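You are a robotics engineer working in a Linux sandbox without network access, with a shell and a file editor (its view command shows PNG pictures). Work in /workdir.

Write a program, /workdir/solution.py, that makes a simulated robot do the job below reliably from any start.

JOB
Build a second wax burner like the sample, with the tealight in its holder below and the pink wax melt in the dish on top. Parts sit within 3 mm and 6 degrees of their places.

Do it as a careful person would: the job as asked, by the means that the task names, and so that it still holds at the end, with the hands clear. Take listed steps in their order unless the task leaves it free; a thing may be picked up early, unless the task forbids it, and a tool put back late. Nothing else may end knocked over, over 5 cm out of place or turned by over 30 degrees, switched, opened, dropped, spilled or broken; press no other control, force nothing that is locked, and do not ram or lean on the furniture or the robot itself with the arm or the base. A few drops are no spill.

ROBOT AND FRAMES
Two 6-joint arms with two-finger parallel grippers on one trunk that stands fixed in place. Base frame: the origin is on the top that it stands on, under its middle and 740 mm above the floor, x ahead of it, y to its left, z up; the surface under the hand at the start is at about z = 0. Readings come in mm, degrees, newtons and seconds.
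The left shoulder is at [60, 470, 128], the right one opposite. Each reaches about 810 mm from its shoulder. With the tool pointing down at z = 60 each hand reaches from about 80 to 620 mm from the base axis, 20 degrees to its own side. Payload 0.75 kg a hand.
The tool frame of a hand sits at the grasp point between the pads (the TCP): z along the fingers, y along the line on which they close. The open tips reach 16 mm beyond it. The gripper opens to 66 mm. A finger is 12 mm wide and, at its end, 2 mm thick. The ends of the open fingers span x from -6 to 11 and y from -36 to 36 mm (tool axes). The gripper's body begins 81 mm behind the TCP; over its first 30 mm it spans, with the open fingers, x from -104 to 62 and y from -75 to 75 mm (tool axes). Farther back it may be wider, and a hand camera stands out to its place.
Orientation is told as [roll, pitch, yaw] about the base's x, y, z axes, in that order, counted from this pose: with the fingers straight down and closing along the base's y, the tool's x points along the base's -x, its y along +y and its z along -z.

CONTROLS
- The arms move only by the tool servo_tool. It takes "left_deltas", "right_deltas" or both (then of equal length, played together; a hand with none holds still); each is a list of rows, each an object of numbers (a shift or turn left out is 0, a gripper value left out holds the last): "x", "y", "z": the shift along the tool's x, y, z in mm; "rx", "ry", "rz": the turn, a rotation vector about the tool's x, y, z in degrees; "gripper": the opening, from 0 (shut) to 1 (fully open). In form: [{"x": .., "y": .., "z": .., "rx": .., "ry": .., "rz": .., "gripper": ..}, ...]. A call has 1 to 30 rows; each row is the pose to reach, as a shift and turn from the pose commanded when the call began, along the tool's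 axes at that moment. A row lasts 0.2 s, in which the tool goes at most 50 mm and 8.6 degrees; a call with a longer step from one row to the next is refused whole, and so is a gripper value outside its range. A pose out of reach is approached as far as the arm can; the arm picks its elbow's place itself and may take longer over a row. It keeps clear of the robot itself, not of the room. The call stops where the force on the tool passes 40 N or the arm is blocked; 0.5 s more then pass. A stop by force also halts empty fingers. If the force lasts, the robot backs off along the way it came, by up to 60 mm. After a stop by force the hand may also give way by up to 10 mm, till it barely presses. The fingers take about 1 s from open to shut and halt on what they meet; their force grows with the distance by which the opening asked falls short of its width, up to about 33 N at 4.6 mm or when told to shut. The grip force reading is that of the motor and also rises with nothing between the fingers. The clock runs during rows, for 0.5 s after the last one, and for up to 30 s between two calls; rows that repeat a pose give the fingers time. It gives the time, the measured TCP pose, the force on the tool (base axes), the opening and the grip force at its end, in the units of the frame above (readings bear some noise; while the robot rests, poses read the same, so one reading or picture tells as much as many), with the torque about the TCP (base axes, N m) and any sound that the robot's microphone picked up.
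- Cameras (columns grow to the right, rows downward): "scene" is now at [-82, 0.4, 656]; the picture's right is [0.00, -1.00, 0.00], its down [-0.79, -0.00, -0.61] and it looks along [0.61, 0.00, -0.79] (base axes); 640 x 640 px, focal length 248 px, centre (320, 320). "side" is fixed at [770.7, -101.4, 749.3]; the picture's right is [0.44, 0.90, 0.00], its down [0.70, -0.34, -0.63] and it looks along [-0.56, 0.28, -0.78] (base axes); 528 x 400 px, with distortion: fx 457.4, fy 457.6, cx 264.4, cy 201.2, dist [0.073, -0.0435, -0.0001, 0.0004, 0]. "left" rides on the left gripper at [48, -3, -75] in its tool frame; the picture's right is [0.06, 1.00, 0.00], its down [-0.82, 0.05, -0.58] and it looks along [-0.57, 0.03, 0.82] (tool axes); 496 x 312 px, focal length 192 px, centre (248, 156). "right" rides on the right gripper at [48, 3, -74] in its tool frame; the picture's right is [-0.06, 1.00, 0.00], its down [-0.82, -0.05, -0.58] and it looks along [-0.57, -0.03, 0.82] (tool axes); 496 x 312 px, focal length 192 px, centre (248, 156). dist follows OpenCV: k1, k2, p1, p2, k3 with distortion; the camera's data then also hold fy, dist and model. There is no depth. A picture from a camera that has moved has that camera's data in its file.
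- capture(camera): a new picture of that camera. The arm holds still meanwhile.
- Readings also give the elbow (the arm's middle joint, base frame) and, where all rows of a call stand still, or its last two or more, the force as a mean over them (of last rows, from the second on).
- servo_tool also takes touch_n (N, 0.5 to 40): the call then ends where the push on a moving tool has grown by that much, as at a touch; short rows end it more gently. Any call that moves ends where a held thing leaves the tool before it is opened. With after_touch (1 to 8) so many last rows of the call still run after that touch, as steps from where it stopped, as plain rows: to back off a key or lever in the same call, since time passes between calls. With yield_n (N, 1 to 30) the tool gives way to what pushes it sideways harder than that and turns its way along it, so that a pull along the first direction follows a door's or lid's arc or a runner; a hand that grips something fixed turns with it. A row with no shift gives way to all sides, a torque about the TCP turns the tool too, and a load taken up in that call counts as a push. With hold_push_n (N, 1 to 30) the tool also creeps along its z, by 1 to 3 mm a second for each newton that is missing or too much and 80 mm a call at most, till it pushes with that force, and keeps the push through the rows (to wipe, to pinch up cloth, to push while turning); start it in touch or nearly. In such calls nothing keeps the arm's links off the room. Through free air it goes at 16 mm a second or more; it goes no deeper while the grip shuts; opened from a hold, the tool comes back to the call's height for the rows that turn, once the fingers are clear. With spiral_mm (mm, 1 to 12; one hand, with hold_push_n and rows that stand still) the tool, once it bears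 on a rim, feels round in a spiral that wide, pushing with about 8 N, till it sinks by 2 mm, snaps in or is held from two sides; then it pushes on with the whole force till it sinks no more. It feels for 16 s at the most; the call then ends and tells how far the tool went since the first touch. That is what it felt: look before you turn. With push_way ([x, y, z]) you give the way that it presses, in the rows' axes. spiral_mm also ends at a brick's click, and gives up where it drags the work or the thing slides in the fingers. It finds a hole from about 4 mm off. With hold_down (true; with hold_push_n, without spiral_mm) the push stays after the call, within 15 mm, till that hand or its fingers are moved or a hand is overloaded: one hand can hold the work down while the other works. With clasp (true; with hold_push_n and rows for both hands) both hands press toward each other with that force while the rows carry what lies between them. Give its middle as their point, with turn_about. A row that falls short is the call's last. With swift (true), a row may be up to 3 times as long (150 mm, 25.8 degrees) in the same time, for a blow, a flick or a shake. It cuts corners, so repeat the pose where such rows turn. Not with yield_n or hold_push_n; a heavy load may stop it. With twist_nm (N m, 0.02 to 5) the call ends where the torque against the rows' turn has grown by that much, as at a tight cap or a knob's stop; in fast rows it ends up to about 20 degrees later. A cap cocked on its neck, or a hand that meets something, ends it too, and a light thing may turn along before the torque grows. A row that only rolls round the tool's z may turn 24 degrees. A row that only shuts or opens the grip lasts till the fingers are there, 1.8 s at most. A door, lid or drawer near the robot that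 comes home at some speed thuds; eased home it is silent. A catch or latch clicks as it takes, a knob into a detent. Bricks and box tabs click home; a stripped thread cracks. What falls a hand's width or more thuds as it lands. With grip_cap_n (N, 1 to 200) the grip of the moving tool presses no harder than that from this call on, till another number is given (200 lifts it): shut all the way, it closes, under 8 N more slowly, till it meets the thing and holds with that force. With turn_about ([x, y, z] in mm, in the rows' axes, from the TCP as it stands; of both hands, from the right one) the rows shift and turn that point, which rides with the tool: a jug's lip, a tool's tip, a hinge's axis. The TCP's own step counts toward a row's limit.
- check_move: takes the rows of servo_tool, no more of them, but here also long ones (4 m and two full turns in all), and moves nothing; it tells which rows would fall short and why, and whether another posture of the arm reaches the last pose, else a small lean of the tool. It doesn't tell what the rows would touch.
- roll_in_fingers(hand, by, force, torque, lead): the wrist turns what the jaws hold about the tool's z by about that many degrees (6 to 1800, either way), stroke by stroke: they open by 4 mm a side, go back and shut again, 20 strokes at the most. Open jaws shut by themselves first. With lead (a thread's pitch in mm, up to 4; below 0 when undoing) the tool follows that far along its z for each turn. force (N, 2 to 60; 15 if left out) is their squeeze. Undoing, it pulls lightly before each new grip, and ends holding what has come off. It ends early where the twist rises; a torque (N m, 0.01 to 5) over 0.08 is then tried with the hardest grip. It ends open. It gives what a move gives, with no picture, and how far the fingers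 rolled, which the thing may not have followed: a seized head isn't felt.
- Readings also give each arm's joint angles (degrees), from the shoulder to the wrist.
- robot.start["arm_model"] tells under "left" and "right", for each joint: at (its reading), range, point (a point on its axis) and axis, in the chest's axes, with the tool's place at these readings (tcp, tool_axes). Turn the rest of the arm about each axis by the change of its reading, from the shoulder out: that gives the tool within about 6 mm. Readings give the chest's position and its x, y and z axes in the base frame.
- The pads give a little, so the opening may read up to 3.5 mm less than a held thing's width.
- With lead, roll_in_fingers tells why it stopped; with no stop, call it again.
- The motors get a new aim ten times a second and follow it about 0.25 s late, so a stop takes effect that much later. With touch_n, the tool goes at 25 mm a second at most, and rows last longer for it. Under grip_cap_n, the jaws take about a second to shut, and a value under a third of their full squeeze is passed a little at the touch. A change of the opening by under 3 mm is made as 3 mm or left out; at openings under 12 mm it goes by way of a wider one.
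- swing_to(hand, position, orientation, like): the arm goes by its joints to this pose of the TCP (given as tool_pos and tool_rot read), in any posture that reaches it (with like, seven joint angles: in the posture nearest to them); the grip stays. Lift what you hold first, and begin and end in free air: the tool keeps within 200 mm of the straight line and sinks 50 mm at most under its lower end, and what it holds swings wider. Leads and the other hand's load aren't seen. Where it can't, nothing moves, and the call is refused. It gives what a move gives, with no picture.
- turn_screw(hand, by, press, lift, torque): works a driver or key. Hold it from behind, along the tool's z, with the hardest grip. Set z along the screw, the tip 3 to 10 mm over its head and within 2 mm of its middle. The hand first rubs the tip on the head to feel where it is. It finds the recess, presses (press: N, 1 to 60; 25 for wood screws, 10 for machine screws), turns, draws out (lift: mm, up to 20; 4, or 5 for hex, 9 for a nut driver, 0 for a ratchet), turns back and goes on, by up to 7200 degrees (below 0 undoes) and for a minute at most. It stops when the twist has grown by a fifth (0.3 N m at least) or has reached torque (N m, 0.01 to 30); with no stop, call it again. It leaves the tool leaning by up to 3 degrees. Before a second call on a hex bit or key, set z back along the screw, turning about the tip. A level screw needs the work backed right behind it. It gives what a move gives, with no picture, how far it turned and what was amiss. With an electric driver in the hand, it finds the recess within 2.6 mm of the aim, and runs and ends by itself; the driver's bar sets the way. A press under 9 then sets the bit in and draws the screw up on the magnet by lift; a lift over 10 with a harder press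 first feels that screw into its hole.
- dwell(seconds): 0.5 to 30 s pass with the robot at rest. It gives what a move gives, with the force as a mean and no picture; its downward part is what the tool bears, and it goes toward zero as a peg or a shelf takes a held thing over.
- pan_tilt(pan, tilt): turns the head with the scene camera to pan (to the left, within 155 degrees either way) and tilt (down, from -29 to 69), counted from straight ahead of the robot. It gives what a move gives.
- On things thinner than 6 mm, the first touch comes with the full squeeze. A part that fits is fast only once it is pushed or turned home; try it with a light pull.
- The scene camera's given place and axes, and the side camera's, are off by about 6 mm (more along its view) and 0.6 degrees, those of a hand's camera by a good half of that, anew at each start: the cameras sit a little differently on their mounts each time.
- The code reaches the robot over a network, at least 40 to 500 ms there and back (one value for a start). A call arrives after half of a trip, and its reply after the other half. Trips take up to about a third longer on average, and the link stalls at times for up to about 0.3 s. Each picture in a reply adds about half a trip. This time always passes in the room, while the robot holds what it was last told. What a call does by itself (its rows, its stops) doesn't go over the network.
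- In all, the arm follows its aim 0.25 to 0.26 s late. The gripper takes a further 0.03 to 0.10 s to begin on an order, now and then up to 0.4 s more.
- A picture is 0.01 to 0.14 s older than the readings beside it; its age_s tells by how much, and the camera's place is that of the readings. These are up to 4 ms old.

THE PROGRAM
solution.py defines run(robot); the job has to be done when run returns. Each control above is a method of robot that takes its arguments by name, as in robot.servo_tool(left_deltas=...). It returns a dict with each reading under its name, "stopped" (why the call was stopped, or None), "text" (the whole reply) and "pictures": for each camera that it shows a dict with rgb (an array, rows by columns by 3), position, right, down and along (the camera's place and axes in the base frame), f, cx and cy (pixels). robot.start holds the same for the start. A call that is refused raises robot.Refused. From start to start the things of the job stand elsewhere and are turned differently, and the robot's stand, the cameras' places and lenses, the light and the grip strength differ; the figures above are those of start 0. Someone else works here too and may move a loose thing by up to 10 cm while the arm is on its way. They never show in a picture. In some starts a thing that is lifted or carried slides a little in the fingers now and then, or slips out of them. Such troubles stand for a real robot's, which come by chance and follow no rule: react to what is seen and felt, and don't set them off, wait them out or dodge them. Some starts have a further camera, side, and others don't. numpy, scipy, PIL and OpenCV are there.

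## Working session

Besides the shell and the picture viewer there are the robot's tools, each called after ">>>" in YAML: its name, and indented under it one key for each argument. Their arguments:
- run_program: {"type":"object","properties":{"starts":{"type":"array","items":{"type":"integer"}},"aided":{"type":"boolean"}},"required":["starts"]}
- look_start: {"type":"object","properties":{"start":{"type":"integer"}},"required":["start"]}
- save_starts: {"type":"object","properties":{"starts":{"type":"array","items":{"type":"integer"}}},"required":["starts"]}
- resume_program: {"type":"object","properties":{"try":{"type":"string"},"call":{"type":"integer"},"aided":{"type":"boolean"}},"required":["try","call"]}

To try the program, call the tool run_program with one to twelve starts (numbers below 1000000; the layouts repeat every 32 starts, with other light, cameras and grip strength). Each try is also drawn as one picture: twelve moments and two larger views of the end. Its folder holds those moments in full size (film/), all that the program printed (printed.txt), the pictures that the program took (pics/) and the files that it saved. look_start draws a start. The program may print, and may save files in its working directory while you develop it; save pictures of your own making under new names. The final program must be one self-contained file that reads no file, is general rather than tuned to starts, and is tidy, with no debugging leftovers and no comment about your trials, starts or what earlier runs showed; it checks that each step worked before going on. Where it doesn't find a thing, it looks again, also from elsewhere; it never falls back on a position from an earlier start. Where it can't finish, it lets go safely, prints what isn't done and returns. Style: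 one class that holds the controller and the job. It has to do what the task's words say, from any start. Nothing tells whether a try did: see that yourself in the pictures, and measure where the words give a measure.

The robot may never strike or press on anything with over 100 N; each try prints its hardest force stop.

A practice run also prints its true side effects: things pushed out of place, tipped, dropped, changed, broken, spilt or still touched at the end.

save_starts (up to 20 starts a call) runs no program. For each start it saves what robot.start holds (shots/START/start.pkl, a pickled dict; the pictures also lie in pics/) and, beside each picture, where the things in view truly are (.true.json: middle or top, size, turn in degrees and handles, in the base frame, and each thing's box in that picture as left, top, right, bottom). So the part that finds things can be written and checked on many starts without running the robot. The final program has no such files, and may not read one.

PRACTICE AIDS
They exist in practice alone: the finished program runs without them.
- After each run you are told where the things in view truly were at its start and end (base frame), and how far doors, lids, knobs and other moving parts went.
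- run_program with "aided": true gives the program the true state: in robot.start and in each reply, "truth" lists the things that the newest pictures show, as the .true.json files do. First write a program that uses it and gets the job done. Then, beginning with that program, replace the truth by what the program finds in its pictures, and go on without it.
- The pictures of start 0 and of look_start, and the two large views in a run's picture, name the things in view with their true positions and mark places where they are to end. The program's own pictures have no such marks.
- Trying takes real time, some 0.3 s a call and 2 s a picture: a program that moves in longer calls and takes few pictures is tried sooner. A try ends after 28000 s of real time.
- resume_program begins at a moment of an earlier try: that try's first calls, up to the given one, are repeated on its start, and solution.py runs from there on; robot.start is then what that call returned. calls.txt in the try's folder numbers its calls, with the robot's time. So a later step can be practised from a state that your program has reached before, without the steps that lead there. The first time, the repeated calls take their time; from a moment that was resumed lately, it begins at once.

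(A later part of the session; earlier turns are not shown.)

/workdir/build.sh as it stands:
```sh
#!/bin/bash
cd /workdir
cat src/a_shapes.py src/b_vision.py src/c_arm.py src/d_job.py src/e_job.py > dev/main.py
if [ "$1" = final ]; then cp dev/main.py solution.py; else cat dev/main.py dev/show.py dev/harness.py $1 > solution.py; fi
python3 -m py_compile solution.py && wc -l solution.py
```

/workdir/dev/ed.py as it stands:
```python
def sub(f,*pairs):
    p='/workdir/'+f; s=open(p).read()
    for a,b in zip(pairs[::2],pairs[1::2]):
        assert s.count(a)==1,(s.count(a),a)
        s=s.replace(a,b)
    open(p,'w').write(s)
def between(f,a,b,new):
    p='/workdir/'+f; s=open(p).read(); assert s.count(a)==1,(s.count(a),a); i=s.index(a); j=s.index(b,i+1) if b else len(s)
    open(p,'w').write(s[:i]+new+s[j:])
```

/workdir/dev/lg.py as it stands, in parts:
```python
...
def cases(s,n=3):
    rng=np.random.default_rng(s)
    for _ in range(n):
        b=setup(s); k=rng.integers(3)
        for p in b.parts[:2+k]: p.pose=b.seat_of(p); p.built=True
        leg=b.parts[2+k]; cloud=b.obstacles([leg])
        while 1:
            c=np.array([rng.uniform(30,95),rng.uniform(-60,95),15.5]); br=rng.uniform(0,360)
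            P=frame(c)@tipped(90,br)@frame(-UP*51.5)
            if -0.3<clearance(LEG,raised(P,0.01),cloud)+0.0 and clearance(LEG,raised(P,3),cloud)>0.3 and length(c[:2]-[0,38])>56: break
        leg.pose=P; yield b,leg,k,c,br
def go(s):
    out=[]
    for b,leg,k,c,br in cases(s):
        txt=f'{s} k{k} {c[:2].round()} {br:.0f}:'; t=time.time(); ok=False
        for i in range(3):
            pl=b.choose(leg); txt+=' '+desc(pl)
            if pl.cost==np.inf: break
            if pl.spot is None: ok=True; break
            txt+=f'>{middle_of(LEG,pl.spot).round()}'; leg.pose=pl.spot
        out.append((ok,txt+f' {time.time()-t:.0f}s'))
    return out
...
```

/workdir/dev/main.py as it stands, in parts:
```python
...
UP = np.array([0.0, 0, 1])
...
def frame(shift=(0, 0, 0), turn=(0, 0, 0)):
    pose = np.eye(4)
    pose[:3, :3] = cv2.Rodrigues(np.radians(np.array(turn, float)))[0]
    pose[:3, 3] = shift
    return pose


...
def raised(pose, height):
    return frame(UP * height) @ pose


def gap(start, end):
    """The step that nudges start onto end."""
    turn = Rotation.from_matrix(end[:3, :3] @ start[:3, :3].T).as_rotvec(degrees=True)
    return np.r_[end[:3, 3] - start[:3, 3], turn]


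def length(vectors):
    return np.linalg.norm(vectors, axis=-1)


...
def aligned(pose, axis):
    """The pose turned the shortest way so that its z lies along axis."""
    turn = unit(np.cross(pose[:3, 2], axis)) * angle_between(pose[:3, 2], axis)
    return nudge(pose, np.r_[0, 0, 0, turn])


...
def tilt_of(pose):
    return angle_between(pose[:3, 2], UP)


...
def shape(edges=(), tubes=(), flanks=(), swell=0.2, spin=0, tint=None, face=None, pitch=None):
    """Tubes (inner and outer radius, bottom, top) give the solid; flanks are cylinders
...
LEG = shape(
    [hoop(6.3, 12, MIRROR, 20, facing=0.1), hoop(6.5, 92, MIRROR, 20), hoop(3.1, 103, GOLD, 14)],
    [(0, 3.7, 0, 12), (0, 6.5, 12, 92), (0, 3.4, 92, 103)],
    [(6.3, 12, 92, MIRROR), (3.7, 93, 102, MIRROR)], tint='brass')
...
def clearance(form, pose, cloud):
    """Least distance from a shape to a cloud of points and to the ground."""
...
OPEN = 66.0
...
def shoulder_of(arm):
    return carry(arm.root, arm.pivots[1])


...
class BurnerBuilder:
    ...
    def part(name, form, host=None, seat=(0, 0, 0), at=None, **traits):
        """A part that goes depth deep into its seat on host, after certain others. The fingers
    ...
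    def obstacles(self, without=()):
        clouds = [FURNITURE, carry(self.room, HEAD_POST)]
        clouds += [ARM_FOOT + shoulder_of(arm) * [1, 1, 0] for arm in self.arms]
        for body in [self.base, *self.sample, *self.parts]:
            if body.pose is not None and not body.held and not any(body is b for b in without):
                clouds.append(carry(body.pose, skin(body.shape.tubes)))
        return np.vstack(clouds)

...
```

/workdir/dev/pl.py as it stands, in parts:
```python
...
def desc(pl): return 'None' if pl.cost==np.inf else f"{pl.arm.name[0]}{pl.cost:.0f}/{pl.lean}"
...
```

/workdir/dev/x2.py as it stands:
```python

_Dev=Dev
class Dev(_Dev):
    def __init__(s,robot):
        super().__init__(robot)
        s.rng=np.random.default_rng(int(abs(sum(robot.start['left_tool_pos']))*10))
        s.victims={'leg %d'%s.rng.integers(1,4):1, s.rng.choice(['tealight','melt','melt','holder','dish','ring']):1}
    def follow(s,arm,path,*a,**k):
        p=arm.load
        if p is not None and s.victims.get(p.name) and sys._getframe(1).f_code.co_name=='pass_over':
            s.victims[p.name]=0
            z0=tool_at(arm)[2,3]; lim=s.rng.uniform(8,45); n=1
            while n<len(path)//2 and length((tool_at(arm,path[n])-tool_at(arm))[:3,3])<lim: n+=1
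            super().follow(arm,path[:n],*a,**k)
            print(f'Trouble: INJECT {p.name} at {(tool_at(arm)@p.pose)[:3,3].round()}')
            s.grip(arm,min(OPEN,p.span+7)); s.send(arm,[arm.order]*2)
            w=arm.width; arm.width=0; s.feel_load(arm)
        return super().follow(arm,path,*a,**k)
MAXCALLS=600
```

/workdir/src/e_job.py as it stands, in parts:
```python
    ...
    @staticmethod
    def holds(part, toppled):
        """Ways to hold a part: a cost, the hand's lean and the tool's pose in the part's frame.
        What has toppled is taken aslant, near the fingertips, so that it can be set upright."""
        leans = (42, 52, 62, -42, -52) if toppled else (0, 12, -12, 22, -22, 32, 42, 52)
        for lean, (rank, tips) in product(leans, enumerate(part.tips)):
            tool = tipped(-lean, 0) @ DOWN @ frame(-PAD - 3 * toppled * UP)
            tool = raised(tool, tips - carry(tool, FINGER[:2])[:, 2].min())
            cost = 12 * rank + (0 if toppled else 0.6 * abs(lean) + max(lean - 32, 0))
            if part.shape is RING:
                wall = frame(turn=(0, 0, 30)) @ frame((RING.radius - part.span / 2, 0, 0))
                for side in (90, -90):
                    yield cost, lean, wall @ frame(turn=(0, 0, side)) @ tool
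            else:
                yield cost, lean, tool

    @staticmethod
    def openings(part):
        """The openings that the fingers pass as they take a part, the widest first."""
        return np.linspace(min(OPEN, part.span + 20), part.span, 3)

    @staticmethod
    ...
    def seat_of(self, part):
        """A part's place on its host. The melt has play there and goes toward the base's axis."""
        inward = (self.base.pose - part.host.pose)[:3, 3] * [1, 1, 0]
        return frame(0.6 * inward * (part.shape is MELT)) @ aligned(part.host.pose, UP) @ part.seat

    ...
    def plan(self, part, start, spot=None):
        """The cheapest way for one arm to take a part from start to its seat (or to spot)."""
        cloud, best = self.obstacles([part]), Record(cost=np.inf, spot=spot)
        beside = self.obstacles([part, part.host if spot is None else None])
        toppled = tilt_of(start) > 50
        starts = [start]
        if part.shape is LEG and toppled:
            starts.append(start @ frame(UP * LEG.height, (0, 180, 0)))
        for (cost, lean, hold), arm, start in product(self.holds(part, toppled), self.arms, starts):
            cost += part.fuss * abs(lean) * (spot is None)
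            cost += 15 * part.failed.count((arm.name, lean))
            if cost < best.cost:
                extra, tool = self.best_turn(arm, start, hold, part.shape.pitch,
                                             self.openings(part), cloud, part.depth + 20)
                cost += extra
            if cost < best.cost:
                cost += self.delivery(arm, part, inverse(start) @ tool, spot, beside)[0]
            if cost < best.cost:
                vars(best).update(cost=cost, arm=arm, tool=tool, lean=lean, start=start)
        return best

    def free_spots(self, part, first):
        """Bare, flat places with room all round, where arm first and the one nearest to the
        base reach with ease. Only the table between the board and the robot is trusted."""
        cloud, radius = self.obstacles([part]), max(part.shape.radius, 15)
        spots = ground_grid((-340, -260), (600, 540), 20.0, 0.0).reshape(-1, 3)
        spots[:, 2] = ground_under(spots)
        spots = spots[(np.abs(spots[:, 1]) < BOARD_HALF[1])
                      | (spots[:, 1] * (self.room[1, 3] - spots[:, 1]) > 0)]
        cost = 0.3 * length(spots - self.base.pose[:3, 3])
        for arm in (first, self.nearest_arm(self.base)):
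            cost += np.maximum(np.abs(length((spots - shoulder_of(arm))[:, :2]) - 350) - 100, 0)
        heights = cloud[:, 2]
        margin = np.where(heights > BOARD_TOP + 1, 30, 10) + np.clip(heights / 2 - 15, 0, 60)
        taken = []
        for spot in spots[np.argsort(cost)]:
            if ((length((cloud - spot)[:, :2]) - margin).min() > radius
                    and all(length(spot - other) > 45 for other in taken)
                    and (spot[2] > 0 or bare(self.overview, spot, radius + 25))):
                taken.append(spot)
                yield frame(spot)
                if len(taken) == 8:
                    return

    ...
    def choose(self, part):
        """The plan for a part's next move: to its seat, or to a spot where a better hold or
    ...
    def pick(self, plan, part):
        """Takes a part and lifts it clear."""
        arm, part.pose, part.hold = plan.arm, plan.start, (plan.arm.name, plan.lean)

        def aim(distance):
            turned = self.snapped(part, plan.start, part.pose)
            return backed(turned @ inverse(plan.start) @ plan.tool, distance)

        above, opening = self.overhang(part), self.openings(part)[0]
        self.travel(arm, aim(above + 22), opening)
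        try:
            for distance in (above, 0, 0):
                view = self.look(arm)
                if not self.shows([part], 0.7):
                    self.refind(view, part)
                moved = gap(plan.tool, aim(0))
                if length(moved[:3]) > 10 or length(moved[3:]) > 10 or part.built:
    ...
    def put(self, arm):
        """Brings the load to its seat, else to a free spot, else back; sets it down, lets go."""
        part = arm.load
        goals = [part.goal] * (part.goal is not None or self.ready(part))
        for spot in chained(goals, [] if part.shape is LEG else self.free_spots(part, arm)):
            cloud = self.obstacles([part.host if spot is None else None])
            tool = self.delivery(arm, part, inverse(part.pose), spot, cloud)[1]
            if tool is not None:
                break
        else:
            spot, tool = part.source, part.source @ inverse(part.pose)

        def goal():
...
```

```bash
cd /workdir && cp -r src src_v3 && cd dev && cat > /tmp/e1.py <<'EOF'
from ed import *
sub('src/e_job.py',
'''    def holds(part, toppled):
        """Ways to hold a part: a cost, the hand's lean and the tool's pose in the part's frame.
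        What has toppled is taken aslant, near the fingertips, so that it can be set upright."""
        leans = (42, 52, 62, -42, -52) if toppled else (0, 12, -12, 22, -22, 32, 42, 52)
        for lean, (rank, tips) in product(leans, enumerate(part.tips)):
''','''    def holds(part, toppled, spot):
        """Ways to hold a part: a cost, the hand's lean and the tool's pose in the part's frame.
        What has toppled is taken aslant, near the fingertips, so that it can be set upright.
        A leg that is only to be laid down elsewhere may be taken anywhere along its length."""
        leans = (42, 52, 62, -42, -52) if toppled else (0, 12, -12, 22, -22, 32, 42, 52)
        heights = part.tips
        if part.shape is LEG and spot is not None:
            leans, heights = (90, 70, 110, 55, 125), (46, 62, 30, 79, 15)
        for lean, (rank, tips) in product(leans, enumerate(heights)):
''',
'''    def openings(part):
        """The openings that the fingers pass as they take a part, the widest first."""
        return np.linspace(min(OPEN, part.span + 20), part.span, 3)
''','''    def openings(part, pose):
        """The openings that the fingers pass as they take a part, the widest first."""
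        return np.linspace(min(OPEN, part.span + (11 if tilt_of(pose) > 50 else 20)), part.span, 3)
''',
'''        for (cost, lean, hold), arm, start in product(self.holds(part, toppled), self.arms, starts):
''','''        holds = self.holds(part, toppled, spot)
        for (cost, lean, hold), arm, start in product(holds, self.arms, starts):
''',
'self.openings(part), cloud','self.openings(part, start), cloud',
'self.openings(part)[0]','self.openings(part, part.pose)[0]',
'''        base reach with ease. Only the table between the board and the robot is trusted."""
        cloud, radius = self.obstacles([part]), max(part.shape.radius, 15)
''','''        base reach with ease. Only the table between the board and the robot is trusted.
        A leg is to lie there in line with the arm."""
        form = part.shape
        cloud, radius = self.obstacles([part]), max(form.radius, 0.4 * form.height)
''',
'''                yield frame(spot)
''','''                pose = frame(spot)
                if form is LEG:
                    pose = aligned(raised(pose, form.radius), (spot - shoulder_of(first)) * [1, 1, 0])
                    pose = pose @ frame(-UP * form.height / 2)
                yield pose
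''',
'''chained(goals, [] if part.shape is LEG else self.free_spots(part, arm))''','''chained(goals, self.free_spots(part, arm))''')
EOF
python3 /tmp/e1.py 2>&1 || PYTHONPATH=. python3 /tmp/e1.py; ../build.sh; time python3 lg.py -v | tail -100
```

```text
Traceback (most recent call last):
  File "/tmp/e1.py", line 1, in <module>
    from ed import *
ModuleNotFoundError: No module named 'ed'
1823 solution.py
0 k2 [ 48. -54.] 6: l11/90>[-100.  160.    6.] l73/-52 1s
0 k1 [ 83. -60.] 309: l67/62 0s
0 k1 [ 32. -41.] 241: l19/90>[-100.  160.    6.] l73/-52 1s
1 k1 [79. 23.] 119: None 2s
1 k1 [62. 92.] 346: l53/90>[  0. 200.   6.] l80/62 2s
1 k0 [ 65. -17.] 58: l70/62 0s
2 k2 [ 67. -37.] 156: l37/90>[-100.  160.    6.] l79/62 1s
2 k0 [74.  6.] 228: None 2s
2 k2 [74.  1.] 67: l62/62 0s
3 k2 [ 49. -60.] 350: l73/-52 0s
3 k0 [68. 13.] 278: None 2s
3 k1 [76. -2.] 33: None 2s
4 k2 [81. 93.] 133: l62/52 1s
4 k2 [93. 84.] 64: l70/-52 0s
4 k1 [63. 89.] 126: l64/52 1s
5 k2 [83. 20.] 103: None 2s
5 k2 [ 33. -52.] 360: l68/-52 0s
5 k0 [88. 71.] 141: l85/-52 0s
6 k1 [94. 38.] 243: None 2s
6 k1 [94. 68.] 283: l64/52 0s
6 k0 [ 71. -41.] 67: l72/62 0s
7 k2 [88. 60.] 81: r88/52 0s
7 k1 [95. 63.] 224: None 1s
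7 k1 [ 44. -35.] 221: l80/-52 0s
8 k2 [ 94. -11.] 284: None 2s
8 k0 [ 54. -43.] 172: l54/70>[-40. 160.   6.] l71/62 2s
8 k2 [ 47. -31.] 70: l33/90>[  0. 200.   6.] l58/62 2s
9 k1 [77. 82.] 310: l71/-52 1s
9 k2 [ 90. -56.] 157: l52/90>[-100.  160.    6.] l79/62 1s
9 k2 [94. 62.] 114: l84/52 0s
10 k2 [ 63. -39.] 248: l25/90>[  0. 200.   6.] l80/62 2s
10 k2 [84. -8.] 207: l55/90>[  0. 200.   6.] l80/62 2s
10 k2 [ 78. -38.] 326: l51/90>[  0. 200.   6.] l80/62 2s
11 k0 [ 86. -40.] 168: l66/-52 0s
11 k0 [ 58. -37.] 242: l65/62 0s
11 k0 [ 89. -26.] 12: l71/-52 1s
12 k1 [ 92. -31.] 65: l82/70>[  0. 200.   6.] l49/62 1s
12 k0 [ 53. -24.] 241: l78/62 0s
12 k1 [ 65. -43.] 93: l70/62 0s
13 k2 [86. 66.] 94: l70/52 0s
13 k2 [94. 23.] 265: None 2s
13 k1 [ 38. -25.] 198: l106/70>[  0. 200.   6.] l56/62 1s
14 k0 [72. 25.] 274: None 2s
14 k2 [ 79. -50.] 233: l30/90>[  0. 200.   6.] l58/62 1s
14 k2 [72. 91.] 108: l49/52 0s
15 k2 [83. -7.] 16: l45/90>[  0. 200.   6.] l57/62 1s
15 k2 [ 67. -37.] 259: l69/62 0s
15 k1 [60. 91.] 281: l49/52 1s
16 k1 [ 70. -57.] 315: l72/52 0s
16 k1 [ 86. -53.] 289: l62/52 0s
16 k0 [ 75. -36.] 249: l61/62 0s
17 k2 [ 42. -34.] 166: l68/62 0s
17 k2 [83.  2.] 73: l101/62 0s
17 k0 [ 67. -23.] 237: l53/70>[ 40. 160.   6.] l77/62 1s
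18 k2 [ 77. -16.] 30: l78/62 0s
18 k1 [93. 27.] 232: None 2s
18 k2 [78. 81.] 320: l78/52 0s
19 k1 [ 90. -18.] 22: l84/-52 0s
19 k1 [58.  8.] 233: None 1s
19 k1 [60. 88.] 133: l71/-52 1s
20 k2 [ 60. -41.] 188: l18/90>[-100.  160.    6.] l81/62 1s
20 k0 [ 57. -49.] 36: l50/62 0s
20 k1 [75. 10.] 230: None 2s
21 k0 [71. 92.] 152: l64/52 1s
21 k2 [ 59. -60.] 94: l60/62 0s
21 k2 [ 55. -29.] 61: l55/62 0s
22 k2 [ 43. -46.] 235: l87/-52 0s
22 k1 [60. 93.] 307: l57/52 1s
22 k0 [ 55. -31.] 24: l85/62 0s
23 k0 [ 72. -40.] 41: l54/62 0s
23 k2 [72. 72.] 73: l80/-52 0s
23 k0 [ 53. -50.] 164: l81/-52 0s
24 k1 [77. -2.] 20: l76/110>[-100.  160.    6.] l76/52 1s
24 k0 [82. 18.] 75: None 2s
24 k2 [ 83. -12.] 120: l69/90>[-100.  160.    6.] l76/52 1s
25 k1 [ 30. -30.] 357: l93/110>[-100.  160.    6.] l78/62 1s
25 k0 [ 81. -41.] 81: l80/70>[ 40. 160.   6.] l76/62 1s
25 k0 [90. -5.] 283: None 2s
26 k2 [ 45. -50.] 257: l55/62 0s
26 k1 [83. 25.] 228: None 2s
26 k2 [ 66. -33.] 182: l21/90>[-100.  160.    6.] l79/62 1s
27 k0 [ 79. -18.] 284: None 1s
27 k2 [ 93. -58.] 157: None 1s
27 k0 [ 88. -54.] 308: r75/52 0s
28 k1 [92. 23.] 283: None 2s
28 k2 [78. 14.] 106: None 2s
28 k0 [94. 80.] 346: l81/-52 0s
29 k2 [ 38. -57.] 142: l62/52 0s
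29 k0 [ 55. -56.] 86: l63/62 0s
29 k0 [70. 92.] 310: l46/52 1s
30 k0 [ 58. -46.] 213: None 1s
30 k0 [81. 74.] 118: l64/52 1s
30 k2 [72. 80.] 141: l62/90>[-140. -160.    6.] l101/62 1s
31 k1 [71. 32.] 238: None 2s
31 k2 [95. 30.] 51: l87/90>[  0. 200.   6.] l76/62 1s
31 k2 [ 51. -54.] 161: l77/-52 0s
74 96
real	0m58.538s
user	1m53.319s
sys	0m0.513s
```

```bash
cd /workdir/dev && for o in 8 6; do sed -i -E "s/\(([0-9]+) if tilt_of\(pose\) > 50 else 20\)/($o if tilt_of(pose) > 50 else 20)/" ../src/e_job.py; ../build.sh >/dev/null; echo == $o; python3 lg.py | tail -30; done
```

```text
== 8
1 k1 [79. 23.] 119: None 2s
3 k0 [68. 13.] 278: None 2s
6 k1 [94. 38.] 243: None 2s
7 k1 [95. 63.] 224: None 1s
8 k2 [ 94. -11.] 284: None 2s
13 k2 [94. 23.] 265: None 2s
14 k0 [72. 25.] 274: None 2s
18 k1 [93. 27.] 232: None 2s
19 k1 [58.  8.] 233: None 1s
24 k0 [82. 18.] 75: None 2s
25 k0 [90. -5.] 283: None 2s
27 k0 [ 79. -18.] 284: None 1s
27 k2 [ 93. -58.] 157: None 1s
28 k1 [92. 23.] 283: None 2s
28 k2 [78. 14.] 106: None 2s
31 k1 [71. 32.] 238: None 2s
80 96
== 6
1 k1 [79. 23.] 119: None 2s
3 k0 [68. 13.] 278: None 2s
6 k1 [94. 38.] 243: None 2s
7 k1 [95. 63.] 224: None 1s
8 k2 [ 94. -11.] 284: None 2s
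13 k2 [94. 23.] 265: None 2s
14 k0 [72. 25.] 274: None 2s
18 k1 [93. 27.] 232: None 2s
24 k0 [82. 18.] 75: None 2s
25 k0 [90. -5.] 283: None 2s
27 k0 [ 79. -18.] 284: None 1s
28 k1 [92. 23.] 283: None 2s
31 k1 [71. 32.] 238: None 2s
83 96
```

```bash
cd /workdir/dev && python3 - <<'EOF'
from ed import *
sub('dev/lg.py','and clearance(LEG,raised(P,3),cloud)>0.3','and clearance(LEG,raised(P,10.7),cloud)>0.0',
'''        for i in range(3):
            pl=b.choose(leg); txt+=' '+desc(pl)
            if pl.cost==np.inf: break
''','''        rest=b.parts[3+k:5]
        for i in range(5):
            pl=b.choose(leg); txt+=' '+desc(pl)
            if pl.cost==np.inf:
                if not rest: break
                p=rest.pop(0); p.pose=b.seat_of(p); p.built=True; continue
''','rng.uniform(30,95),rng.uniform(-60,95)','rng.uniform(40,92),rng.uniform(-40,80)')
EOF
for o in 11 8; do sed -i -E "s/\(([0-9]+) if tilt_of\(pose\) > 50 else 20\)/($o if tilt_of(pose) > 50 else 20)/" ../src/e_job.py; ../build.sh >/dev/null; echo == $o; python3 lg.py | tail -30; done
```

```text
== 11
0 k1 [76. 38.] 248: None None 3s
1 k1 [78. 25.] 100: None None 3s
3 k0 [79. 47.] 79: None None None 5s
3 k1 [74. 42.] 295: None None 4s
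4 k2 [76. 52.] 69: None 2s
5 k2 [82. 22.] 103: None 2s
7 k2 [87. 53.] 81: None 0s
7 k2 [ 83. -21.] 96: None 0s
9 k2 [75. 56.] 79: None 2s
12 k1 [68. 53.] 105: None None 3s
13 k2 [81. 48.] 265: None 2s
17 k2 [59. 63.] 126: None 2s
17 k1 [78. 35.] 88: None None 4s
19 k1 [63. 13.] 233: None None 2s
19 k1 [80. 15.] 280: None None 2s
19 k1 [66. 21.] 60: None None 2s
24 k0 [77. 59.] 247: None None None 5s
24 k0 [ 84. -11.] 92: None None None 5s
26 k0 [72. 16.] 102: None None None 5s
27 k0 [79. -8.] 284: None None None 3s
27 k2 [74. -3.] 285: None 1s
27 k0 [ 47. -33.] 233: None None None 4s
28 k1 [78. 17.] 106: None None 4s
30 k0 [52. -2.] 66: None None None 3s
30 k0 [57. -9.] 41: None None None 3s
31 k1 [63. 35.] 264: None None 4s
70 96
== 8
0 k1 [76. 38.] 248: None None 4s
3 k1 [74. 42.] 295: None None 4s
4 k2 [76. 52.] 69: None 2s
7 k2 [87. 53.] 81: None 1s
19 k1 [63. 13.] 233: None None 2s
19 k1 [66. 21.] 60: None None 2s
24 k0 [77. 59.] 247: None None None 6s
24 k0 [ 84. -11.] 92: None None None 6s
27 k0 [79. -8.] 284: None None None 4s
27 k2 [74. -3.] 285: None 1s
27 k0 [ 47. -33.] 233: None None None 4s
28 k1 [78. 17.] 106: None None 4s
30 k0 [52. -2.] 66: None None None 3s
83 96
```

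```bash
cd /workdir/dev && python3 - <<'EOF'
from ed import *
sub('src/e_job.py','''        """The openings that the fingers pass as they take a part, the widest first."""
        return np.linspace(min(OPEN, part.span + (8 if tilt_of(pose) > 50 else 20)), part.span, 3)
''','''        """The openings that the fingers pass as they take a part, the widest first.
        A fallen leg may lie in a narrow gap."""
        spare = 8 if part.shape is LEG and tilt_of(pose) > 50 else 20
        return np.linspace(min(OPEN, part.span + spare), part.span, 3)
''','''                pose = frame(spot)
                if form is LEG:
                    pose = aligned(raised(pose, form.radius), (spot - shoulder_of(first)) * [1, 1, 0])
                    pose = pose @ frame(-UP * form.height / 2)
                yield pose
''','''                outward = (spot - shoulder_of(first)) * [1, 1, 0]
                lying = aligned(frame(spot + UP * form.radius), outward)
                yield lying @ frame(-UP * form.height / 2) if form is LEG else frame(spot)
''')
EOF
cd .. && awk 'length>100' src/*.py; ./build.sh dev/x2.py && cd dev && python3 pl.py 0 7 19 27 30
```

```text
1842 solution.py
0 hol l1/0 | tea l23/22 | leg l12/0 | leg l13/0 | leg l3/0 | rin l4/0 | dis l22/22 | mel r9/12>-180,260 l4/0 2s
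7 hol l3/0 | tea l4/0 | leg r20/-12 | leg l21/0 | leg r2/0 | rin l5/0 | dis l9/0 | mel l8/0 3s
19 hol r37/22 | tea l1/0 | leg l14/0 | leg l10/0 | leg l1/0 | rin l4/0 | dis l9/0 | mel l1/0 2s
27 hol l2/0 | tea r23/22 | leg r10/0 | leg r21/0 | leg r2/0 | rin l5/0 | dis l9/0 | mel l1/0 3s
30 hol l3/0 | tea l7/0 | leg r15/0 | leg r22/12 | leg r2/0 | rin l5/0 | dis l10/0 | mel l2/0 3s
```

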